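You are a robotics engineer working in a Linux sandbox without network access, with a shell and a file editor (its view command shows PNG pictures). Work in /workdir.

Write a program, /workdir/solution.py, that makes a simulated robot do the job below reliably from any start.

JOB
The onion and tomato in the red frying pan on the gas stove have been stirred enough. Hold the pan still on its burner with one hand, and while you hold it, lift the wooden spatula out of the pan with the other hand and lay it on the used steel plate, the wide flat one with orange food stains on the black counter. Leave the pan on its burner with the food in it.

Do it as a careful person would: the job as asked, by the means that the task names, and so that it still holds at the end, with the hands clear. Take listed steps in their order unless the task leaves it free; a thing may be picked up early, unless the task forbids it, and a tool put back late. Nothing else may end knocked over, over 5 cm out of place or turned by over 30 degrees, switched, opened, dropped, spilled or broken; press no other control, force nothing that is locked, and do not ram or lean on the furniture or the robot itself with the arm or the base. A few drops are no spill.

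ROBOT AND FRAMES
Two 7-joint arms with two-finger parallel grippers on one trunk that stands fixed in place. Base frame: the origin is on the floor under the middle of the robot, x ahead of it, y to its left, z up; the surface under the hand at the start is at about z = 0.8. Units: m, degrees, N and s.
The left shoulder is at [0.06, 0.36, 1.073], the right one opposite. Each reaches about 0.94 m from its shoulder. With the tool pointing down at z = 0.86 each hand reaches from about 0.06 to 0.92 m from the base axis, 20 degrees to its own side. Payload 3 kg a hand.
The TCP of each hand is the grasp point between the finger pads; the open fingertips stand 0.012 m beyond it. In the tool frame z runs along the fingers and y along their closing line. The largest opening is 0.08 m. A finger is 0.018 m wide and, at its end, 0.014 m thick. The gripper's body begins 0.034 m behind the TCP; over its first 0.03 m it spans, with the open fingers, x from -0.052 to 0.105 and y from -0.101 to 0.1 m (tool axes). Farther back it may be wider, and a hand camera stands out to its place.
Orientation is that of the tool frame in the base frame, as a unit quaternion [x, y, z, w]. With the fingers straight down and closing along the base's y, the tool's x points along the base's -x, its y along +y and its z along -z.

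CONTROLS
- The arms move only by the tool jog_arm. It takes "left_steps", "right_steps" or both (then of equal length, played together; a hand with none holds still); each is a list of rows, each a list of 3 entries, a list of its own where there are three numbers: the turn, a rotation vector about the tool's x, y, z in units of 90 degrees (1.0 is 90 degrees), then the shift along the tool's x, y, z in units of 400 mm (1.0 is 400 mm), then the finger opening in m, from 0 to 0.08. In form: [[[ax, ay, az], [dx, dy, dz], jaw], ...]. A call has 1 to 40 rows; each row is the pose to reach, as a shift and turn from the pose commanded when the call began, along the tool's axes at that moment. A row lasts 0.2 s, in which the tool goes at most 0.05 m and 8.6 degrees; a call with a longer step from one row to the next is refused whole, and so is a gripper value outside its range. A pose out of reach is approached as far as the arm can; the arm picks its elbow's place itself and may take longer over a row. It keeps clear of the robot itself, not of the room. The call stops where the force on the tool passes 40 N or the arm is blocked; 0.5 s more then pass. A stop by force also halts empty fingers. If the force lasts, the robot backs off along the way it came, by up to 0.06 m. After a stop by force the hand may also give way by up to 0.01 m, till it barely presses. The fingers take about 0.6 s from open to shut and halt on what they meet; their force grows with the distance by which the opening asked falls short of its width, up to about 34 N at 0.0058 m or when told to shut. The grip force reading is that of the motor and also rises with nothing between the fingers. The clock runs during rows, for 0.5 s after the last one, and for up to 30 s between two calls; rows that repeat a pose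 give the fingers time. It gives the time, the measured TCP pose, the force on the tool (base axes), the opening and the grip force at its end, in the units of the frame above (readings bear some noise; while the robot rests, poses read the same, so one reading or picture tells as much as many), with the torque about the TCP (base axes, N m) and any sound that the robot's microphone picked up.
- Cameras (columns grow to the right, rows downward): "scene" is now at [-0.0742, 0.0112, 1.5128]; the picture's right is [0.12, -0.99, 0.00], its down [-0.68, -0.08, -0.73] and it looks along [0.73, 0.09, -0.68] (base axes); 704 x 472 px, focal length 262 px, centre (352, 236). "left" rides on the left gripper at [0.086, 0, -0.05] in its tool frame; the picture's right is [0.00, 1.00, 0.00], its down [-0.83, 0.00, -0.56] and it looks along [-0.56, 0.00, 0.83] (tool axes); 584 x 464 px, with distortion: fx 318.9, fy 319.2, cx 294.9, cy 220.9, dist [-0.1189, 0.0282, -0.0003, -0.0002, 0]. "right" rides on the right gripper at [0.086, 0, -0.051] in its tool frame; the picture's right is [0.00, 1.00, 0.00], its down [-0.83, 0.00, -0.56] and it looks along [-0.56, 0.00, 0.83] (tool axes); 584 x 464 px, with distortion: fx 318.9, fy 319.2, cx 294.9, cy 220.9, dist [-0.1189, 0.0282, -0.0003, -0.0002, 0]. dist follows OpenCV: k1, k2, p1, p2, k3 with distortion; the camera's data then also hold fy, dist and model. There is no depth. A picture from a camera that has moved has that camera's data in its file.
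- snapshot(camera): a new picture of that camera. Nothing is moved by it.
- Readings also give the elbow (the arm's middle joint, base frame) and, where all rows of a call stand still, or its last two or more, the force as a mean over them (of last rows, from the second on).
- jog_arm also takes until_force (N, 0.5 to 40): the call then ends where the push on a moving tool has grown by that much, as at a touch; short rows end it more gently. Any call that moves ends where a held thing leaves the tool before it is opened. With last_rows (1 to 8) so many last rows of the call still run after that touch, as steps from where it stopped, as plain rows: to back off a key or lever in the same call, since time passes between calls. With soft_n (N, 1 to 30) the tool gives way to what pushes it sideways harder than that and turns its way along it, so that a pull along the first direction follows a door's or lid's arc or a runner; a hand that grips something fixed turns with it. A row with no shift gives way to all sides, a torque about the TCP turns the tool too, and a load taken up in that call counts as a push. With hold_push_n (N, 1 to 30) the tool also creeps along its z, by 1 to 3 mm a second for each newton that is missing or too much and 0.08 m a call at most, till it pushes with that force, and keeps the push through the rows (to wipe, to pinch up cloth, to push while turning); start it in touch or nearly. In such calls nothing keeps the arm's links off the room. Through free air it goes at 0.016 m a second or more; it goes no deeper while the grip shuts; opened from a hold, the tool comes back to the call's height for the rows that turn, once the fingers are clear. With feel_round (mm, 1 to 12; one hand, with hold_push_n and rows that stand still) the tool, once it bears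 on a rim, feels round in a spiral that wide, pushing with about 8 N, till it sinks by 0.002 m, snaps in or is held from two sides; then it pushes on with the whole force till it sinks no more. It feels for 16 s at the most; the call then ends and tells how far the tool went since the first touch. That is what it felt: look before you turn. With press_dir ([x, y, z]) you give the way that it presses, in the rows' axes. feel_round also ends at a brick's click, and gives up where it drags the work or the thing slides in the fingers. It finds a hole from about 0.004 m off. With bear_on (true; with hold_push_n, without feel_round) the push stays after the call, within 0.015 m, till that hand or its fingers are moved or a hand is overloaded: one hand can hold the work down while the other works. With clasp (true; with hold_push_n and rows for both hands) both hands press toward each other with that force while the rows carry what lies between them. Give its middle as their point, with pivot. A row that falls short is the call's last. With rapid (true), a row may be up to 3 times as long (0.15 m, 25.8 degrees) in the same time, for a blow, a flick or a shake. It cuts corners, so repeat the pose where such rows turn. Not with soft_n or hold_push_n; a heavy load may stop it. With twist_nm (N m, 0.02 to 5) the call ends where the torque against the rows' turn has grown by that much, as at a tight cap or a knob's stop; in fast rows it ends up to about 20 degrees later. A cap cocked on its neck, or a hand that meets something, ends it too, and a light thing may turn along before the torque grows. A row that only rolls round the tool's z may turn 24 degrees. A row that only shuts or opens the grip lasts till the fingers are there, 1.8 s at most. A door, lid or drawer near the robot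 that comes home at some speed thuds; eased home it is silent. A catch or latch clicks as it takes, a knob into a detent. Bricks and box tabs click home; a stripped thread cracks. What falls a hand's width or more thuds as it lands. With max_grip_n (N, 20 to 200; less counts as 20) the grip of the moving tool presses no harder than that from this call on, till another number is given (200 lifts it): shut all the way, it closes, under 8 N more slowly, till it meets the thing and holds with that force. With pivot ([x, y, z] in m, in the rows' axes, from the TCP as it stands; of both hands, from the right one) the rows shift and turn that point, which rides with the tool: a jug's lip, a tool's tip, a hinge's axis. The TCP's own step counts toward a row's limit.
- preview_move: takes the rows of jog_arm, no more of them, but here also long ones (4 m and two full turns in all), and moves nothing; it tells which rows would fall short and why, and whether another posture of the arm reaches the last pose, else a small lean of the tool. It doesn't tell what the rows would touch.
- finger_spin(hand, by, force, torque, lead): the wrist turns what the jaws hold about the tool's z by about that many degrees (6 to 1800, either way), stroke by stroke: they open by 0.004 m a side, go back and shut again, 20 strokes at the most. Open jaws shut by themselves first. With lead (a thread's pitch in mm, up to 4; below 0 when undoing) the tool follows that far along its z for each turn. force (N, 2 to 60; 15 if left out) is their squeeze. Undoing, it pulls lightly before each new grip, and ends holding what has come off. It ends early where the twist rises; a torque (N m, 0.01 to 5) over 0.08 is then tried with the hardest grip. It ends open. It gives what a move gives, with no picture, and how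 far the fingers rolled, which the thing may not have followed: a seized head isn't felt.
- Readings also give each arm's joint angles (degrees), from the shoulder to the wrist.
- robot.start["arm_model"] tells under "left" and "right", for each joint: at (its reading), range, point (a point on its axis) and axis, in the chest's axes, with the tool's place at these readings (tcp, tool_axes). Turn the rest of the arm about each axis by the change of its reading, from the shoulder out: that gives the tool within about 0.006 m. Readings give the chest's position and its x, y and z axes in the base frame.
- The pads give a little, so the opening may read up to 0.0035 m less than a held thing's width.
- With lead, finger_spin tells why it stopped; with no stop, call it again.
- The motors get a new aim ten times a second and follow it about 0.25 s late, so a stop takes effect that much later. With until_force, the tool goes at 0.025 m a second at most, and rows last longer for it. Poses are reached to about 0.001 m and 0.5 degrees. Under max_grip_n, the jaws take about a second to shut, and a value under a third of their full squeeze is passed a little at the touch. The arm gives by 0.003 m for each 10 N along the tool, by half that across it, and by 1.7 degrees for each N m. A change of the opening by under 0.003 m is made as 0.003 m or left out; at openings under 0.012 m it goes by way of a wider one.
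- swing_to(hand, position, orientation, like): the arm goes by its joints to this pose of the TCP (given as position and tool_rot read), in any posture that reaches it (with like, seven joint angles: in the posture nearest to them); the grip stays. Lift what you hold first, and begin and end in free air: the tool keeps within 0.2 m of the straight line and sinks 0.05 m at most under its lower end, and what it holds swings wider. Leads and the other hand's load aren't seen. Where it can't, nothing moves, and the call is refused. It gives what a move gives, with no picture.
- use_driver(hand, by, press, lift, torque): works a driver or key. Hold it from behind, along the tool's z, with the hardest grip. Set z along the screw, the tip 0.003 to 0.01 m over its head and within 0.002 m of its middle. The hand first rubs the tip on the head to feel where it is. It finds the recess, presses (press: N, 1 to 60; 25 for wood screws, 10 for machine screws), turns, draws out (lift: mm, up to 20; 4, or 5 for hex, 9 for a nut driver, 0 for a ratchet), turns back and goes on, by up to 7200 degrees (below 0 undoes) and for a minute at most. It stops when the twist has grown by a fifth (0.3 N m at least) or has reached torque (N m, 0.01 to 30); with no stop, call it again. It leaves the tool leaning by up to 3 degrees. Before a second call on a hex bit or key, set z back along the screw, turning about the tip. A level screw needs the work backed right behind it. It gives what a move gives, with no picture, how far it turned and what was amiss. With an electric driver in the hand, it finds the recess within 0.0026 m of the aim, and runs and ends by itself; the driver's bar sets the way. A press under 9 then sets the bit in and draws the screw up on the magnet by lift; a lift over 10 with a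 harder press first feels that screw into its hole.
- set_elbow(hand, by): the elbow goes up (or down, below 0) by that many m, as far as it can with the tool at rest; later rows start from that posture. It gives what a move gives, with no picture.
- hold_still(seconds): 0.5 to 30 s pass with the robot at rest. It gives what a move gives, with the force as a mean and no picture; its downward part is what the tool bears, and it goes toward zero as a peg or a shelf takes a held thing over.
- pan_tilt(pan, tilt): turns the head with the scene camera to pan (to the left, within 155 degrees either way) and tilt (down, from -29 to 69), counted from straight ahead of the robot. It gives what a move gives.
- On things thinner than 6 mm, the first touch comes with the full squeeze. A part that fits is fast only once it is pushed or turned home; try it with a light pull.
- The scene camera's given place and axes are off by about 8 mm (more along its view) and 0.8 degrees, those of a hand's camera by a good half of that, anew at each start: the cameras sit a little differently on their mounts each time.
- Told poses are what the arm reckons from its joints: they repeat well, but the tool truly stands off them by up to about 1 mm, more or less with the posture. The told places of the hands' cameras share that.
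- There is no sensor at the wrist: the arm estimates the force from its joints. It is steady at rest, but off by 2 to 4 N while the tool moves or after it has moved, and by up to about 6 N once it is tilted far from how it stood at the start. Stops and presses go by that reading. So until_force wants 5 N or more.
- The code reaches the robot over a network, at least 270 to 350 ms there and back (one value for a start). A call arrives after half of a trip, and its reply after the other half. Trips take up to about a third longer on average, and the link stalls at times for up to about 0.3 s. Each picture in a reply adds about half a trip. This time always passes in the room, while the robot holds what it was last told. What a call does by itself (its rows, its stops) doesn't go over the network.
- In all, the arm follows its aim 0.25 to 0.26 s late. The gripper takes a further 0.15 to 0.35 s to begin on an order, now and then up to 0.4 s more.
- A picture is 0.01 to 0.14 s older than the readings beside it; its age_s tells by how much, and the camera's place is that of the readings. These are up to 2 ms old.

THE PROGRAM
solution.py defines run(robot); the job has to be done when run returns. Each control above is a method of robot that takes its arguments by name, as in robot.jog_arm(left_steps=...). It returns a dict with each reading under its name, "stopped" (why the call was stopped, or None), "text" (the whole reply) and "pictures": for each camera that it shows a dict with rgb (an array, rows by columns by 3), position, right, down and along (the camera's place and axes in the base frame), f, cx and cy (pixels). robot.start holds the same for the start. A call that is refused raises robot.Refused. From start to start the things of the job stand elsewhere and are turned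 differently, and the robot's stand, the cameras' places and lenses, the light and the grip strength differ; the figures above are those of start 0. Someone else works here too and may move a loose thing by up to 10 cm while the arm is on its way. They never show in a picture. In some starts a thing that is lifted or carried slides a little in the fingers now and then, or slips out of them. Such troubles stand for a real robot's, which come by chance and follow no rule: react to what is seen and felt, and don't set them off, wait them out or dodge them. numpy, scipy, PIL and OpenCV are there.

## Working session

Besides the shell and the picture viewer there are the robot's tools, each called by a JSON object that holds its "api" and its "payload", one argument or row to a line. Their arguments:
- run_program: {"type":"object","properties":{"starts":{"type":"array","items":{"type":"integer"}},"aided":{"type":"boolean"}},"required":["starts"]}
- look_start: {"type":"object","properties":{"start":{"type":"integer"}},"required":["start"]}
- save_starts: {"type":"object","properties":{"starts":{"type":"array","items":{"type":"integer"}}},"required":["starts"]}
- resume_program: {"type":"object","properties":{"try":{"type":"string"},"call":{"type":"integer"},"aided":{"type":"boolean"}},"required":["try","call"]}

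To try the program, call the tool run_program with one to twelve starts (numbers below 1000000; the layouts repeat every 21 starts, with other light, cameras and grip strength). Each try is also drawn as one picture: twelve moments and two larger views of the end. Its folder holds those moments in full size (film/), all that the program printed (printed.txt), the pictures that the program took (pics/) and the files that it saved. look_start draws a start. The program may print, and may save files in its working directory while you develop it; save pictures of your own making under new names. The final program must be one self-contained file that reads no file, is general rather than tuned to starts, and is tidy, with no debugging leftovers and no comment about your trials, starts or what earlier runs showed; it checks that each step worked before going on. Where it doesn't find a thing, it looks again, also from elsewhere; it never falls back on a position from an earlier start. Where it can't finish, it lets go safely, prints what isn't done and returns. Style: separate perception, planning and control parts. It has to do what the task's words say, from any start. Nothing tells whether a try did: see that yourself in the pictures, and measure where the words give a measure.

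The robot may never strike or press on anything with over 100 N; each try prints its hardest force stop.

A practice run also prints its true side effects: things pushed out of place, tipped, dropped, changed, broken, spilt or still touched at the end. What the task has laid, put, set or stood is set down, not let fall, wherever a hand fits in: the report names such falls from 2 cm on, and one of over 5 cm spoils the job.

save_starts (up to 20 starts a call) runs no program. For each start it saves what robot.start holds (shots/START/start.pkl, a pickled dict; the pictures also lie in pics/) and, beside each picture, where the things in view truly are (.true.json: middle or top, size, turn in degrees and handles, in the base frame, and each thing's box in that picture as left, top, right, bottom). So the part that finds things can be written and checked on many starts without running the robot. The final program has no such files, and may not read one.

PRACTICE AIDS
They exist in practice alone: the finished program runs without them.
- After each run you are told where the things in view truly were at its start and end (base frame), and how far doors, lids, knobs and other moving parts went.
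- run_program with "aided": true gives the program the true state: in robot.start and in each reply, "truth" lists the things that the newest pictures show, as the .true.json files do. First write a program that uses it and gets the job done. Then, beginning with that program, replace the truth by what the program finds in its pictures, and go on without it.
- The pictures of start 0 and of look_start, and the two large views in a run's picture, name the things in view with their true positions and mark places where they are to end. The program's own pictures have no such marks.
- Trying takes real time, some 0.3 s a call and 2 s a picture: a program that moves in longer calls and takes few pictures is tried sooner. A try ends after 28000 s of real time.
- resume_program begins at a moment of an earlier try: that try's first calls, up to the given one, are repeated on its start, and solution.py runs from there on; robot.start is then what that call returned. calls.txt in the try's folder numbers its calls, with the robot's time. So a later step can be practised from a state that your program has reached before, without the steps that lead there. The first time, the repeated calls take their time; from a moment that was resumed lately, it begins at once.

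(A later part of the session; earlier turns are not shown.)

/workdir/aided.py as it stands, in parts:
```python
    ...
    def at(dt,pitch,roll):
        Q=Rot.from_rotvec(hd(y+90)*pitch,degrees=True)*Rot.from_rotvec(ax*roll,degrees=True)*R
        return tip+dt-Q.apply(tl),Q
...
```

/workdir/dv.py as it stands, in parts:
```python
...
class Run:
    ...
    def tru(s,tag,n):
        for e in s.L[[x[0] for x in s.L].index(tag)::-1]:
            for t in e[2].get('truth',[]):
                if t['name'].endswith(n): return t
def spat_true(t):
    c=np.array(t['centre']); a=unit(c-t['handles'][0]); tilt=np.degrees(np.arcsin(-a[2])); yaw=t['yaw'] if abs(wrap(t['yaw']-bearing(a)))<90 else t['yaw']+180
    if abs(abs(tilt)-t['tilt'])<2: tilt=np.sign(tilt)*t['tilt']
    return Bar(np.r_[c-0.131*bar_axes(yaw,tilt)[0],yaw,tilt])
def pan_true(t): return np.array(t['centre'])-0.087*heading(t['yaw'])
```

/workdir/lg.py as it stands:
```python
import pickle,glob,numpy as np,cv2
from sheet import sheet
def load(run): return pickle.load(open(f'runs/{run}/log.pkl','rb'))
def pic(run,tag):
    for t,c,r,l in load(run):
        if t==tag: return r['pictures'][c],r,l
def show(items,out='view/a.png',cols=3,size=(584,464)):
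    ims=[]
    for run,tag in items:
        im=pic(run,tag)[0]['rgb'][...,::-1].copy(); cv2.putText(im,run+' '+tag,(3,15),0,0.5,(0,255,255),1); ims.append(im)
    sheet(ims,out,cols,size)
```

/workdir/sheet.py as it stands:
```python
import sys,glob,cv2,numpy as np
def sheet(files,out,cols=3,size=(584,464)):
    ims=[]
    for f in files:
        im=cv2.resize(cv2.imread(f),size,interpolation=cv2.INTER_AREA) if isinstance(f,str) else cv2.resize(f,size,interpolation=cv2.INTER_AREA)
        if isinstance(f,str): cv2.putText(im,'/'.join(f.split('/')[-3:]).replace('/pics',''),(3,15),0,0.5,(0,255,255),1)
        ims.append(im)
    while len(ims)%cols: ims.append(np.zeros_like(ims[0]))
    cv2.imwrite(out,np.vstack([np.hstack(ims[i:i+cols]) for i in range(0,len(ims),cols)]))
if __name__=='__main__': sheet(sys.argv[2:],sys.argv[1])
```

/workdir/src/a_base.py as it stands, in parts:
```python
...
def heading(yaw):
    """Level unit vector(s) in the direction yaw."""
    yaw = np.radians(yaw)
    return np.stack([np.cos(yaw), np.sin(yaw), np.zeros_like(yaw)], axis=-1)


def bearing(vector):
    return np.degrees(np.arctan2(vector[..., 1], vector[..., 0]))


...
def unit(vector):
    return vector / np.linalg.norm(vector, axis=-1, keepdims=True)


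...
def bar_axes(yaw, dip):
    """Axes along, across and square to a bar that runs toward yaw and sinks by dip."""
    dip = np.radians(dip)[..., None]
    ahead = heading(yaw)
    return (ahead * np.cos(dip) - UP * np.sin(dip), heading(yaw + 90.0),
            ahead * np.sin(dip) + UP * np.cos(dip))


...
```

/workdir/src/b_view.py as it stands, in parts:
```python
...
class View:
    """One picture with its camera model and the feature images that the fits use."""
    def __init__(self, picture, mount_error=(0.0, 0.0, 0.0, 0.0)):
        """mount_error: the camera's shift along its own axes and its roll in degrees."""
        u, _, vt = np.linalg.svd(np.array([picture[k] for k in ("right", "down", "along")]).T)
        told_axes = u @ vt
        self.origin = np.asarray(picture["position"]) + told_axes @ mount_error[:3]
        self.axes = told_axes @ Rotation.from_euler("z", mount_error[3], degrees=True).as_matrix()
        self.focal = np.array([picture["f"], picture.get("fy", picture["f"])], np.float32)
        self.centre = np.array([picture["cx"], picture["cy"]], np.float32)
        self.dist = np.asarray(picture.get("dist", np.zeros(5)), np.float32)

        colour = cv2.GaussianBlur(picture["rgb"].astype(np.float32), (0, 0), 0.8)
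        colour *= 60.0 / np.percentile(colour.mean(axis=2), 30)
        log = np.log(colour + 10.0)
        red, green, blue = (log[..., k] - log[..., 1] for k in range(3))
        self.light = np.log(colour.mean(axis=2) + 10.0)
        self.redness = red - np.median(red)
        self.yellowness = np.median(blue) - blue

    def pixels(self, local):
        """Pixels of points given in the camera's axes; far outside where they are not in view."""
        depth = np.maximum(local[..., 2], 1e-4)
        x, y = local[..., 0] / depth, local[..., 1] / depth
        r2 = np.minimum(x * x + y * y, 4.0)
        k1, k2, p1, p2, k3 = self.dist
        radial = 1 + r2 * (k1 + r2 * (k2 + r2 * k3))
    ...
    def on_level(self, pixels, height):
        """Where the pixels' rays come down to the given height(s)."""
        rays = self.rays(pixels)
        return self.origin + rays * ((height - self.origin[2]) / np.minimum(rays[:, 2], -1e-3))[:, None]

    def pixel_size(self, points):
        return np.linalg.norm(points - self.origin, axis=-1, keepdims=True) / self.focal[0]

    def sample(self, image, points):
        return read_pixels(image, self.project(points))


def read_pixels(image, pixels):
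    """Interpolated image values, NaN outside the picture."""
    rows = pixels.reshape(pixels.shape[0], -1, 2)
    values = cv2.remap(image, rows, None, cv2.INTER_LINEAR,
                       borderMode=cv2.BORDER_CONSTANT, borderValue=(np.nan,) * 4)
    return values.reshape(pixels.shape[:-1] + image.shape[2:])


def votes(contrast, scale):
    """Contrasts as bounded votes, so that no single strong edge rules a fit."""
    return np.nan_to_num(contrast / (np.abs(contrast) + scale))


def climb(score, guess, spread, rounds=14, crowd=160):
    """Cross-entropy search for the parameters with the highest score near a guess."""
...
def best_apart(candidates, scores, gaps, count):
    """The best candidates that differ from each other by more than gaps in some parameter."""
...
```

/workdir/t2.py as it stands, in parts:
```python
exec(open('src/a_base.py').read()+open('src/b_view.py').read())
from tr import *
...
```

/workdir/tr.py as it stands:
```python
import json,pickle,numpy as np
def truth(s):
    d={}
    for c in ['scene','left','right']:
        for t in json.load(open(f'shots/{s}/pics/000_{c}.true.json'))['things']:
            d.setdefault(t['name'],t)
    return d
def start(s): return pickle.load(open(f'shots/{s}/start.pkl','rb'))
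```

View /workdir/view/a.png

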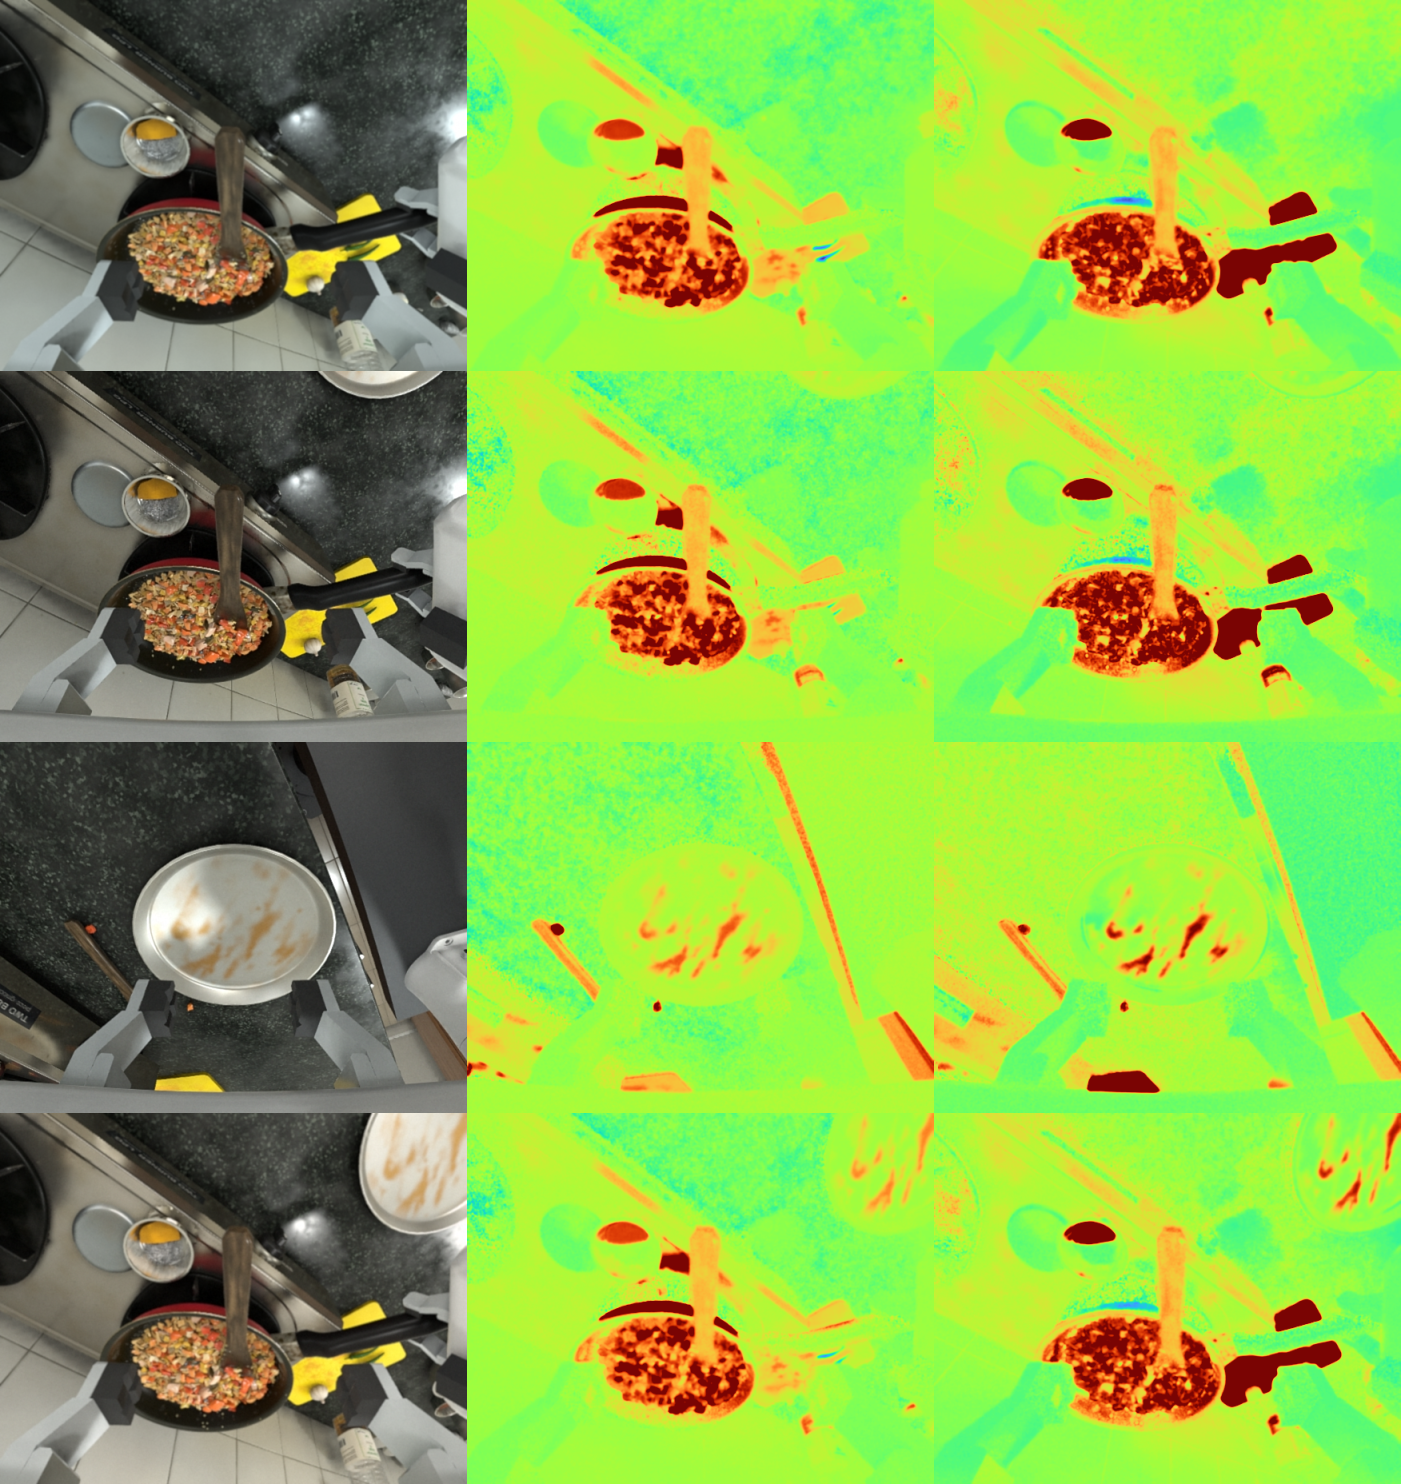

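```bash
cd /workdir; python3 - <<'E'
s=open('src/b_view.py').read()
s=s.replace("""        self.yellowness = np.median(blue) - blue
""","""        self.yellowness = np.median(blue) - blue
        self.food = ramp(self.redness, 0.15, 0.25) * ramp(self.light, 4.6, 4.9) * ramp(self.yellowness, 1.1, 0.8)
        self.stain = ramp(self.yellowness, 0.06, 0.12) * ramp(self.light, 4.6, 4.9)
        self.wood = (ramp(self.redness, 0.05, 0.12) * ramp(self.redness, 0.30, 0.21)
                     * ramp(self.yellowness, 0.02, 0.09) * ramp(self.yellowness, 0.34, 0.24)
                     * ramp(self.light, 3.85, 4.2) * ramp(self.light, 5.15, 4.85))
        self.layers = np.dstack([self.light, self.redness, self.yellowness, self.wood]).astype(np.float32)
""")
s=s.replace('''def read_pixels(''','''def ramp(values, zero, one):
    return np.clip((values - zero) / (one - zero), 0.0, 1.0)


def read_pixels(''')
open('src/b_view.py','w').write(s)
E
cat > src/c_find.py <<'E'
def edge_layers(view, points, outward, gap):
    """The view's layers just inside and just outside an outline; gap is at least 1.5 pixels."""
    step = outward * np.maximum(gap, 1.5 * view.pixel_size(points))
    return view.sample(view.layers, points - step), view.sample(view.layers, points + step)


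def ring(count):
    return heading(np.arange(count) * 360.0 / count)


def disc(radius):
    return np.vstack([ring(6) * 0.3, ring(12) * 0.65, ring(18)]) * radius


def circle_layers(view, centres, radius, gap, count):
    points = centres[:, None] + radius * ring(count)
    return edge_layers(view, points, ring(count), gap)


def level_grid(x_range, y_range, step, heights):
    axes = [np.arange(low, high + step / 2, step) for low, high in (x_range, y_range)]
    return np.stack(np.meshgrid(*axes, heights), axis=-1).reshape(-1, 3)


def plate_match(view, centres, gap=0.0, count=72):
    """How well a light disc of the plate's size stands out from the dark counter."""
    inside, outside = circle_layers(view, centres, PLATE_RADIUS, gap, count)
    return votes(inside[..., 0] - outside[..., 0], 0.3).mean(axis=1)


def find_plate(view, near=None):
    """The middle of the plate's rim, or None. Without a place to look near, it must show stains."""
    if near is None:
        grid = level_grid((0.1, 0.95), (-0.7, 0.7), 0.01, [PLATE_RIM_Z])
    else:
        grid = level_grid((-0.16, 0.16), (-0.16, 0.16), 0.008, [0.0]) + near
    fits = []
    for guess in best_apart(grid, plate_match(view, grid, 0.012, 36), 0.04, 4):
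        centre, match = climb(lambda tries: plate_match(view, tries) - ((tries[:, 2] - PLATE_RIM_Z) / 0.05) ** 2,
                              guess, [0.005, 0.005, 0.003])
        stains = np.nan_to_num(view.sample(view.stain, (centre + disc(0.07))[None])).mean()
        if match > 0.42 and (near is not None or stains > 0.02):
            fits.append((match, centre))
    return max(fits, key=lambda fit: fit[0])[1] if fits else None


def pan_match(view, centres, gap=0.0, count=72):
    """How well a rim of the pan's size, dark within and light or red without, rings the food."""
    inside, outside = circle_layers(view, centres, PAN_RADIUS, gap, count)
    change = outside - inside
    rim = np.maximum(votes(change[..., 0], 0.3), votes(change[..., 1], 0.15)).mean(axis=1)
    food = np.nan_to_num(view.sample(view.food, centres[:, None] + disc(0.05) - 0.5 * PAN_DEPTH * UP))
    return rim * ramp(food.mean(axis=1), 0.0, 0.3)


def find_pan(views, near=None):
    """The middle of the pan's rim, or None."""
    heights = np.arange(0.05, 0.28, 0.02) + COUNTER_Z
    if near is None:
        grid = level_grid((0.35, 1.1), (-0.6, 0.6), 0.015, heights)
    else:
        grid = level_grid((-0.15, 0.15), (-0.15, 0.15), 0.01, np.arange(-0.06, 0.061, 0.015)) + near
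    food = sum(np.nan_to_num(view.sample(cv2.blur(view.food, (15, 15)), grid[None] - 0.5 * PAN_DEPTH * UP))[0]
               for view in views) if len(grid) < 32000 else None
    rough = sum(in_chunks(lambda part: pan_match(view, part, 0.012, 24), grid) for view in views)
    fits = [climb(lambda tries: np.mean([pan_match(view, tries) for view in views], axis=0), guess, [0.008] * 3)
            for guess in best_apart(grid, rough, 0.02, 5)]
    centre, match = max(fits, key=lambda fit: fit[1])
    return centre, match


def in_chunks(score, candidates, size=4000):
    return np.concatenate([score(candidates[k:k + size]) for k in range(0, len(candidates), size)])


def bar_outline(view, params, shape, count):
    """Points on the silhouettes of bars, with their outward directions: both sides, then the end."""
    along, across, normal = (axis[:, None] for axis in bar_axes(params[:, 3], params[:, 4]))
    end = params[:, None, :3]
    sight = unit(end - view.origin)
    side = unit(np.cross(along, sight))
    stations = np.linspace(shape.stations[0], shape.stations[-1], count)[:, None]
    width = np.interp(stations, shape.stations, shape.half_widths) * np.abs(np.sum(side * across, -1, keepdims=True))
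    height = shape.half_thickness * np.abs(np.sum(side * normal, -1, keepdims=True))
    half = (width ** 1.6 + height ** 1.6) ** (1 / 1.6)
    middle = end + stations * along

    back = unit(np.cross(side, sight))
    back = -back * np.sign(np.sum(back * along, -1, keepdims=True))
    bulge = shape.half_thickness * (1.0 - np.abs(np.sum(back * along, -1, keepdims=True)))
    cap = end + bulge * back + np.linspace(-0.45, 0.45, count // 2)[:, None] * half[:, :1] * side
    points = np.concatenate([middle + half * side, middle - half * side, cap], axis=1)
    outward = np.concatenate([np.broadcast_to(side, middle.shape), np.broadcast_to(-side, middle.shape),
                              np.broadcast_to(back, cap.shape)], axis=1)
    return points, outward


def handle_match(view, params, gap=0.0, count=30):
    """How well a black bar stands out."""
    inside, outside = edge_layers(view, *bar_outline(view, params, PAN_HANDLE, count), gap)
    return (votes(outside[..., 0] - inside[..., 0], 0.25)
            * np.nan_to_num(ramp(inside[..., 0], 5.2, 4.4))).mean(axis=1)


def handle_of(pan, yaw):
    """Parameters of handles that run toward the pan's middle in the direction(s) yaw."""
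    yaw = np.atleast_1d(yaw)
    return np.c_[pan - PAN_HANDLE_REACH * heading(yaw) + 0.01 * UP, yaw, np.full(len(yaw), 5.0)]


def find_handle(views, pan):
    """The pan's handle as a Bar, or None."""
    def match(tries):
        loose = (tries - handle_of(pan, tries[:, 3]))[:, [0, 1, 2, 4]] / [0.03, 0.03, 0.04, 20.0]
        return np.mean([handle_match(view, tries) for view in views], axis=0) - np.sum(loose ** 2, axis=1)

    sweep = handle_of(pan, np.arange(-180.0, 180.0, 0.5))
    rough = sum(handle_match(view, sweep, 0.005) for view in views)
    fits = [climb(match, guess, [0.003, 0.003, 0.004, 0.7, 1.5], rounds=18)
            for guess in best_apart(sweep, rough, 3.0, 2)]
    params, _ = max(fits, key=lambda fit: fit[1])
    return Bar(params), [handle_match(view, params[None])[0] for view in views]


def spatula_votes(view, params, gap, count):
    inside, outside = edge_layers(view, *bar_outline(view, params, SPATULA, count), gap)
    change = np.linalg.norm((outside - inside)[..., :3] * np.float32([1, 3, 3]), axis=-1)
    return np.nan_to_num(0.5 * (inside[..., 3] - outside[..., 3]) + 0.5 * inside[..., 3] * votes(change, 0.3))


def spatula_match(view, params, gap=0.0, count=30):
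    """How well a wooden shaft with a free end stands out."""
    return spatula_votes(view, params, gap, count).mean(axis=1)


def spatula_guesses(view, count=12000):
    """Spatula poses through pairs of pixels that are joined by a narrow strip of wood."""
    rng = np.random.default_rng(1)
    wood = cv2.blur(view.wood, (5, 5))
    spots = np.argwhere(wood > 0.7)[:, ::-1].astype(np.float32)
    if len(spots) < 20:
        return np.zeros((0, 5))
    first, second = (spots[rng.integers(len(spots), size=30000)] for _ in range(2))
    apart = np.linalg.norm(second - first, axis=1)
    first, second = first[apart > 25], second[apart > 25]
    strip = first[:, None] + np.linspace(0, 1, 12, dtype=np.float32)[:, None] * (second - first)[:, None]
    joined = np.flatnonzero(read_pixels(wood, strip).min(axis=1) > 0.4) if len(strip) else []
    if len(joined) == 0:
        return np.zeros((0, 5))
    picks = rng.choice(joined, 4 * count)
    heights = COUNTER_Z + np.maximum(rng.uniform(-0.03, 0.27, len(picks)), SPATULA_THICKNESS / 2)
    upper = view.on_level(first[picks], heights)
    reach = np.linalg.norm(view.on_level(second[picks], heights) - upper, axis=1)
    lower = view.on_level(second[picks], np.maximum(heights - reach * rng.uniform(-0.2, 0.7, len(picks)), COUNTER_Z))
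    span = np.linalg.norm(lower - upper, axis=1)
    along = (lower - upper) / span[:, None]
    end = upper - along * (rng.uniform(0, 1, len(picks)) * (SPATULA.stations[-1] - span))[:, None]
    dip = np.degrees(np.arcsin(-along[:, 2]))
    plausible = (span > 0.04) & (span < SPATULA.stations[-1]) & (np.abs(dip) < 45) & (end[:, 0] > 0.05)
    return np.c_[end, bearing(along), dip][plausible][:count]


def find_spatula(views, near=None):
    """The spatula as a Bar that starts at its handle's end, or None."""
    def match(tries, gap=0.0, count=30):
        return np.mean([spatula_match(view, tries, gap, count) for view in views], axis=0)

    if near is None:
        guesses = np.vstack([spatula_guesses(view) for view in views])
        if len(guesses) == 0:
            return None
        rough = in_chunks(lambda part: match(part, 0.006, 10), guesses)
        starts = best_apart(guesses, rough, [0.03, 0.03, 0.02, 15, 10], 8)
    else:
        starts = [near.params]
    fits = [climb(lambda tries: match(tries, 0.004, 16), guess, [0.008, 0.008, 0.008, 3, 4], rounds=10)
            for guess in starts]
    fits = [climb(match, guess, [0.002, 0.002, 0.002, 1, 1.5]) for guess, _ in sorted(fits, key=lambda fit: -fit[1])[:2]]
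    params, _ = max(fits, key=lambda fit: fit[1])
    return Bar(params), [(v[0, :60].mean(), v[0, 60:].mean()) for v in (spatula_votes(view, params[None], 0, 30) for view in views)]


E
cat > t3.py <<'E'
from dv import *
np.set_printoptions(suppress=True,linewidth=200)
t=time.time();E=[]
for s in range(40):
    st=start0(s);T=truth0(s);v=View(st['pictures']['scene'])
    p=find_plate(v); c,m=find_pan([v]); tp=pan_true(T['red frying pan']); tp[2]=0.993
    E.append(np.r_[(p-T['used steel plate']['centre'])*1e3 if p is not None else [np.nan]*3, plate_match(v,p[None]) if p is not None else 0,(c-tp)*1e3,m])
print(np.array(E).round(2),time.time()-t)
E
python3 t3.py
cat > t4.py <<'E'
from dv import *
np.set_printoptions(suppress=True,linewidth=200)
for n in ['006_start2','006_start7','006_start13','006_start19']:
    r=Run(n); print(n)
    T=r.tru('L1','pan'); tp=pan_true(T); tp[2]=0.993
    th=np.array(T['handles'][0])
    for tags in ['L1','L1 L2','L1 L3','L1 L2 L3']:
        vs=[r.view(t) for t in tags.split()]; t0=time.time()
        c,m=find_pan(vs,tp+0.03); t1=time.time(); b,q=find_handle(vs,c)
        print('  ',tags,'pan',((c-tp)*1e3).round(1),round(m,2),'handle',((b.at(0.071)-th)@np.array([b.along,b.across,UP]).T*1e3).round(1),b.params[3:].round(1),np.round(q,2),round(t1-t0,1),round(time.time()-t1,1))
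    for tags in ['L1','L1 L2','R1','R1 R2','R1 R3','R1 R2 R3','E1']:
        vs=[r.view(t) for t in tags.split()]; t0=time.time(); tb=spat_true(r.tru(tags.split()[-1],'spatula'))
        f=find_spatula(vs)
        if f: b,q=f; print('  ',tags,'spat',((b.at(0.03)-tb.at(0.03))@np.array([tb.along,tb.across,tb.normal]).T*1e3).round(1),(b.params-tb.params)[3:].round(1),np.round(q,2).tolist(),round(time.time()-t0,1))
    for tag in['P1','P2','P3','E1']:
        v=r.view(tag); tp=np.array(r.tru(tag,'plate')['centre']); tp[2]=0.821
        p=find_plate(v,tp+[0.03,0.05,0]); print('  ',tag,None if p is None else (((p-tp)*1e3).round(1),plate_match(v,p[None]).round(2)))
E
python3 t4.py
```

```text
[[  -1.6    -5.83   17.42    0.74   -9.66   -0.61    5.35    0.65]
 [ 441.41 -681.71   11.65    0.74  -25.79    5.94   12.44    0.64]
 [   2.75    2.02   21.47    0.72  -16.03   -5.99   18.88    0.61]
 [   2.41   -1.42   24.15    0.69  -16.11   -3.32   24.52    0.61]
 [  -5.      1.36   14.95    0.77   -1.1     4.26   -9.99    0.61]
 [  -5.17   -2.     17.45    0.77  -17.55   -4.57    6.79    0.64]
 [  -3.35    3.57   18.45    0.78  -32.      0.78   19.2     0.65]
 [  -8.59   -3.45   21.79    0.74  -23.63    1.5    14.4     0.62]
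 [ -18.4    -2.21   15.51    0.77  -15.85   -3.36   -7.23    0.62]
 [   0.04   -3.33   16.1     0.76   -5.34    1.91   -0.88    0.62]
 [ -13.71  -14.66   22.99    0.72  -31.67  -14.97   19.26    0.62]
 [ -12.29   27.43   13.43    0.79  -20.44   19.49    2.8     0.58]
 [ -12.01    8.84   15.27    0.77  -17.93    4.56    1.05    0.63]
 [  -3.73    1.77   24.07    0.67  -32.29    0.98   27.01    0.6 ]
 [ -11.48    5.05   23.47    0.71  -29.29    5.62   17.34    0.63]
 [   9.59    7.54   16.4     0.78   -6.69    6.72    8.82    0.63]
 [ -22.4     0.44   18.53    0.74  -20.76   -0.6    -2.25    0.64]
 [  -4.89   20.4    17.33    0.76  -12.88   27.13    4.39    0.62]
 [ -22.13    7.84   10.97    0.8    -6.39    7.47  -23.54    0.63]
 [  -4.48    0.27   16.03    0.79  -14.5    -0.05    0.05    0.64]
 [ -16.49   -4.4    22.38    0.75  -30.41   -4.99   14.4     0.65]
 [  -2.46   -6.11   16.96    0.77  -12.98   -3.37    3.71    0.65]
 [ -14.18    0.44   11.6     0.81  -17.49    1.69  -10.76    0.65]
 [   2.1     6.94   17.38    0.75   -6.08   -0.99    5.79    0.6 ]
 [ -25.18    2.42   13.11    0.79  -16.27    1.43  -16.89    0.62]
 [   4.3     0.7    12.84    0.79   -8.34   11.11   -0.58    0.65]
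 [  -5.3   -17.65   23.14    0.73  -10.02  -13.6    13.06    0.62]
 [ -12.58   10.31   15.31    0.79  -20.76   16.68   -2.06    0.65]
 [ 468.67 -647.67   12.87    0.58  -24.79    2.4    20.59    0.65]
 [   1.      8.42   17.92    0.73   -6.6     9.67    7.31    0.62]
 [ -10.86   13.47   14.68    0.78   -7.59   15.8   -11.74    0.62]
 [ -18.4    -6.3    14.61    0.8   -27.69   -3.97   -0.94    0.63]
 [  11.81   10.49   19.55    0.74  -13.35   11.01   21.08    0.62]
 [  -7.16   12.87   12.91    0.81  -16.12    5.57    1.37    0.65]
 [ -16.44    7.68   16.09    0.75  -13.91    8.96   -7.85    0.62]
 [ -22.1     7.44   17.41    0.75  -27.43   19.81   -1.78    0.64]
 [  -6.62    0.76   18.43    0.76  -21.33   -1.98   10.34    0.64]
 [  13.67  -17.13   19.57    0.73   -9.01  -20.77   16.83    0.61]
 [   2.2     2.58   18.43    0.75   -4.87    0.42    5.15    0.62]
 [  -8.67   -1.65   14.43    0.76   -4.77    0.55   -7.05    0.62]] 18.817962646484375
006_start2
   L1 pan [  3.5   0.6 -12.4] 0.52 handle [ -1.8   2.1 -10.8] [-25.    5.1] [0.73] 0.2 0.1
   L1 L2 pan [-2.4  3.2  0.5] 0.53 handle [-1.4  0.4 -1.2] [-24.6   6. ] [0.71 0.57] 0.3 0.1
   L1 L3 pan [-2.1  2.6 -1. ] 0.48 handle [-1.5  0.7 -3.4] [-24.7   8. ] [0.72 0.6 ] 0.3 0.1
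   L1 L2 L3 pan [-1.8  3.2 -0.8] 0.48 handle [-1.4  0.4 -1.5] [-24.7   6.5] [0.71 0.57 0.49] 0.5 0.2
   L1 spat [  2.9  -9.  -18.3] [ 3.1 -6.5] [[0.699999988079071, 0.7900000214576721]] 0.2
   L1 L2 spat [ 1.3  2.1 -2.1] [-1.3 -0.1] [[0.6600000262260437, 0.7799999713897705], [0.5, 0.0]] 0.6
   R1 spat [ 1.9  0.2 -4.7] [-0.1 -3.1] [[0.6800000071525574, 0.7099999785423279]] 0.2
   R1 R2 spat [ 0.1 -0.4 -3.8] [-0.3 -3.5] [[0.6700000166893005, 0.5899999737739563], [0.5799999833106995, 0.5199999809265137]] 0.6
   R1 R3 spat [ 1.2 -0.1 -5.3] [-0.3 -3.9] [[0.6399999856948853, 0.4300000071525574], [0.44999998807907104, 0.6200000047683716]] 0.6
   R1 R2 R3 spat [ 0.8 -0.3 -4.9] [-0.3 -3.9] [[0.6399999856948853, 0.4000000059604645], [0.5899999737739563, 0.6899999976158142], [0.46000000834465027, 0.6100000143051147]] 1.1
   P1 (array([ 1.4, -4.2,  8.8]), array([0.74], dtype=float32))
   P2 (array([-0.9, -7.2,  5. ]), array([0.48], dtype=float32))
   P3 None
   E1 (array([ 1.2, -4.2,  6.3]), array([0.68], dtype=float32))
006_start7
   L1 pan [  2.7  -3.4 -11.9] 0.53 handle [-0.1  2.2 -9.9] [-26.1   5.2] [0.68] 0.2 0.1
   L1 L2 pan [  1.8  -3.4 -10.7] 0.47 handle [-1.2  0.6 -1. ] [-25.5   5. ] [0.6  0.58] 0.3 0.1
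   L1 L3 pan [ 1.  -3.4 -8.7] 0.46 handle [ 0.4  0.7 -4.2] [-25.8   7.1] [0.62 0.59] 0.3 0.1
   L1 L2 L3 pan [-4.8  0.5 -0.1] 0.45 handle [-1.2  0.6 -1.2] [-26.    6.7] [0.63 0.56 0.47] 0.5 0.2
   L1 spat [  0.6 -18.2 -32.9] [ 1.5 -6.2] [[0.699999988079071, 0.7400000095367432]] 0.2
   L1 L2 spat [ 0.7  2.2 -3.9] [-2.6 -0.1] [[0.6899999976158142, 0.6200000047683716], [0.4699999988079071, 0.0]] 0.6
   R1 spat [ 0.1  1.1 -6.4] [-0.1 -2.1] [[0.7200000286102295, 0.7200000286102295]] 0.2
   R1 R2 spat [-3.4  0.  -3.6] [-0.3 -2.3] [[0.6899999976158142, 0.7099999785423279], [0.6399999856948853, 0.28999999165534973]] 0.6
   R1 R3 spat [-2.1  0.4 -4.1] [-0.4 -2.6] [[0.699999988079071, 0.6200000047683716], [0.5, 0.5099999904632568]] 0.6
   R1 R2 R3 spat [-2.2  0.3 -4.1] [-0.4 -2.6] [[0.699999988079071, 0.6600000262260437], [0.6200000047683716, 0.27000001072883606], [0.5, 0.46000000834465027]] 1.0
   E1 spat [-20.6  19.4  19. ] [-26.4  23.1] [[0.7599999904632568, 0.7599999904632568]] 0.2
   P1 (array([-2.6, -7.4,  3.4]), array([0.79], dtype=float32))
   P2 (array([-3. , -5.1,  0.3]), array([0.62], dtype=float32))
   P3 (array([-2.7, -3.3, -0.6]), array([0.54], dtype=float32))
   E1 (array([-2.5, -5.2,  1.6]), array([0.74], dtype=float32))
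006_start13
   L1 pan [-5.1 -1.2  5.4] 0.63 handle [-0.3  0.5  0.2] [-25.7   6.1] [0.7] 0.2 0.1
   L1 L2 pan [-0.8 -2.1 -5.8] 0.47 handle [-0.3  0.3 -0.2] [-25.5   5. ] [0.68 0.53] 0.3 0.1
   L1 L3 pan [-3.5 -2.6  3.2] 0.48 handle [-0.3 -0.2 -1.9] [-25.8   8. ] [0.61 0.53] 0.3 0.1
   L1 L2 L3 pan [-3.  -2.6 -4. ] 0.45 handle [-0.2 -0.2 -1.6] [-25.8   6.6] [0.6  0.55 0.48] 0.5 0.2
   L1 spat [  2.3 -23.2 -31.4] [  5.3 -10.1] [[0.699999988079071, 0.75]] 0.2
   L1 L2 spat [ 0.1  0.7 -4.2] [-3.7 -0.3] [[0.6499999761581421, 0.7300000190734863], [0.5400000214576721, 0.0]] 0.6
   R1 spat [-3.1 -0.5 -2.9] [ 0.7 -1.1] [[0.6499999761581421, 0.5899999737739563]] 0.2
   R1 R2 spat [-1.4  0.2 -4.1] [-0.1 -2.4] [[0.6200000047683716, 0.6000000238418579], [0.6000000238418579, 0.6399999856948853]] 0.6
   R1 R3 spat [-1.6  0.2 -4.2] [-0.3 -2.3] [[0.6000000238418579, 0.5899999737739563], [0.47999998927116394, 0.7400000095367432]] 0.6
   R1 R2 R3 spat [-1.2  0.3 -4.5] [-0.3 -2.4] [[0.6000000238418579, 0.5899999737739563], [0.6000000238418579, 0.6299999952316284], [0.47999998927116394, 0.7300000190734863]] 1.1
   E1 spat [  2.4   0.8 -10.7] [-0.7 -2.5] [[0.5799999833106995, 0.8199999928474426]] 0.3
   P1 (array([-2.6, -4.8,  5.9]), array([0.76], dtype=float32))
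   P2 (array([-2.4, -4.4,  1.6]), array([0.5], dtype=float32))
   P3 (array([-2.4, -4.2,  0.2]), array([0.45], dtype=float32))
   E1 (array([-2. , -3.5,  3.5]), array([0.71], dtype=float32))
006_start19
   L1 pan [ 28.2  -9.7 -18.4] 0.42 handle [ 30.2   1.6 -17.6] [-24.7   5.4] [0.56] 0.2 0.1
   L1 L2 pan [-2.1  2.1  1.8] 0.49 handle [-0.9 -0.3 -0.2] [-24.7   5.6] [0.69 0.6 ] 0.3 0.1
   L1 L3 pan [ 2.   0.1 -6.9] 0.48 handle [ 0.3  0.7 -4.8] [-24.7   7. ] [0.68 0.6 ] 0.3 0.1
   L1 L2 L3 pan [ 1.8  0.1 -6.9] 0.47 handle [-0.7 -0.1 -0.2] [-25.    5.2] [0.7  0.57 0.42] 0.5 0.2
   L1 spat [  1.2  -4.9 -10.5] [-1.2 -1.4] [[0.6700000166893005, 0.8199999928474426]] 0.2
   L1 L2 spat [-0.3  2.5 -0.2] [-3.5  1.2] [[0.6299999952316284, 0.8299999833106995], [0.41999998688697815, 0.0]] 0.6
   R1 spat [ 0.6  2.1 -5.7] [-0.2 -2.2] [[0.699999988079071, 0.699999988079071]] 0.2
   R1 R2 spat [-1.7  1.1 -3.8] [-0.1 -2. ] [[0.6899999976158142, 0.6700000166893005], [0.6399999856948853, 0.6399999856948853]] 0.6
   R1 R3 spat [-0.6  1.3 -4.2] [-0.3 -2.4] [[0.6899999976158142, 0.699999988079071], [0.550000011920929, 0.7300000190734863]] 0.6
   R1 R2 R3 spat [-1.4  1.2 -4.1] [-0.3 -2.1] [[0.6800000071525574, 0.6700000166893005], [0.6399999856948853, 0.6299999952316284], [0.550000011920929, 0.699999988079071]] 1.1
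   E1 spat [-3.3  0.7 -5.1] [-0.4 18.1] [[0.6899999976158142, 0.8799999952316284]] 0.2
   P1 (array([-1. , -6.2,  3.8]), array([0.67], dtype=float32))
   P2 (array([-1.3, -5.2,  1.6]), array([0.54], dtype=float32))
   P3 (array([-1.1, -4.9,  0.3]), array([0.48], dtype=float32))
   E1 (array([-1.2, -4.7,  3.5]), array([0.67], dtype=float32))
```

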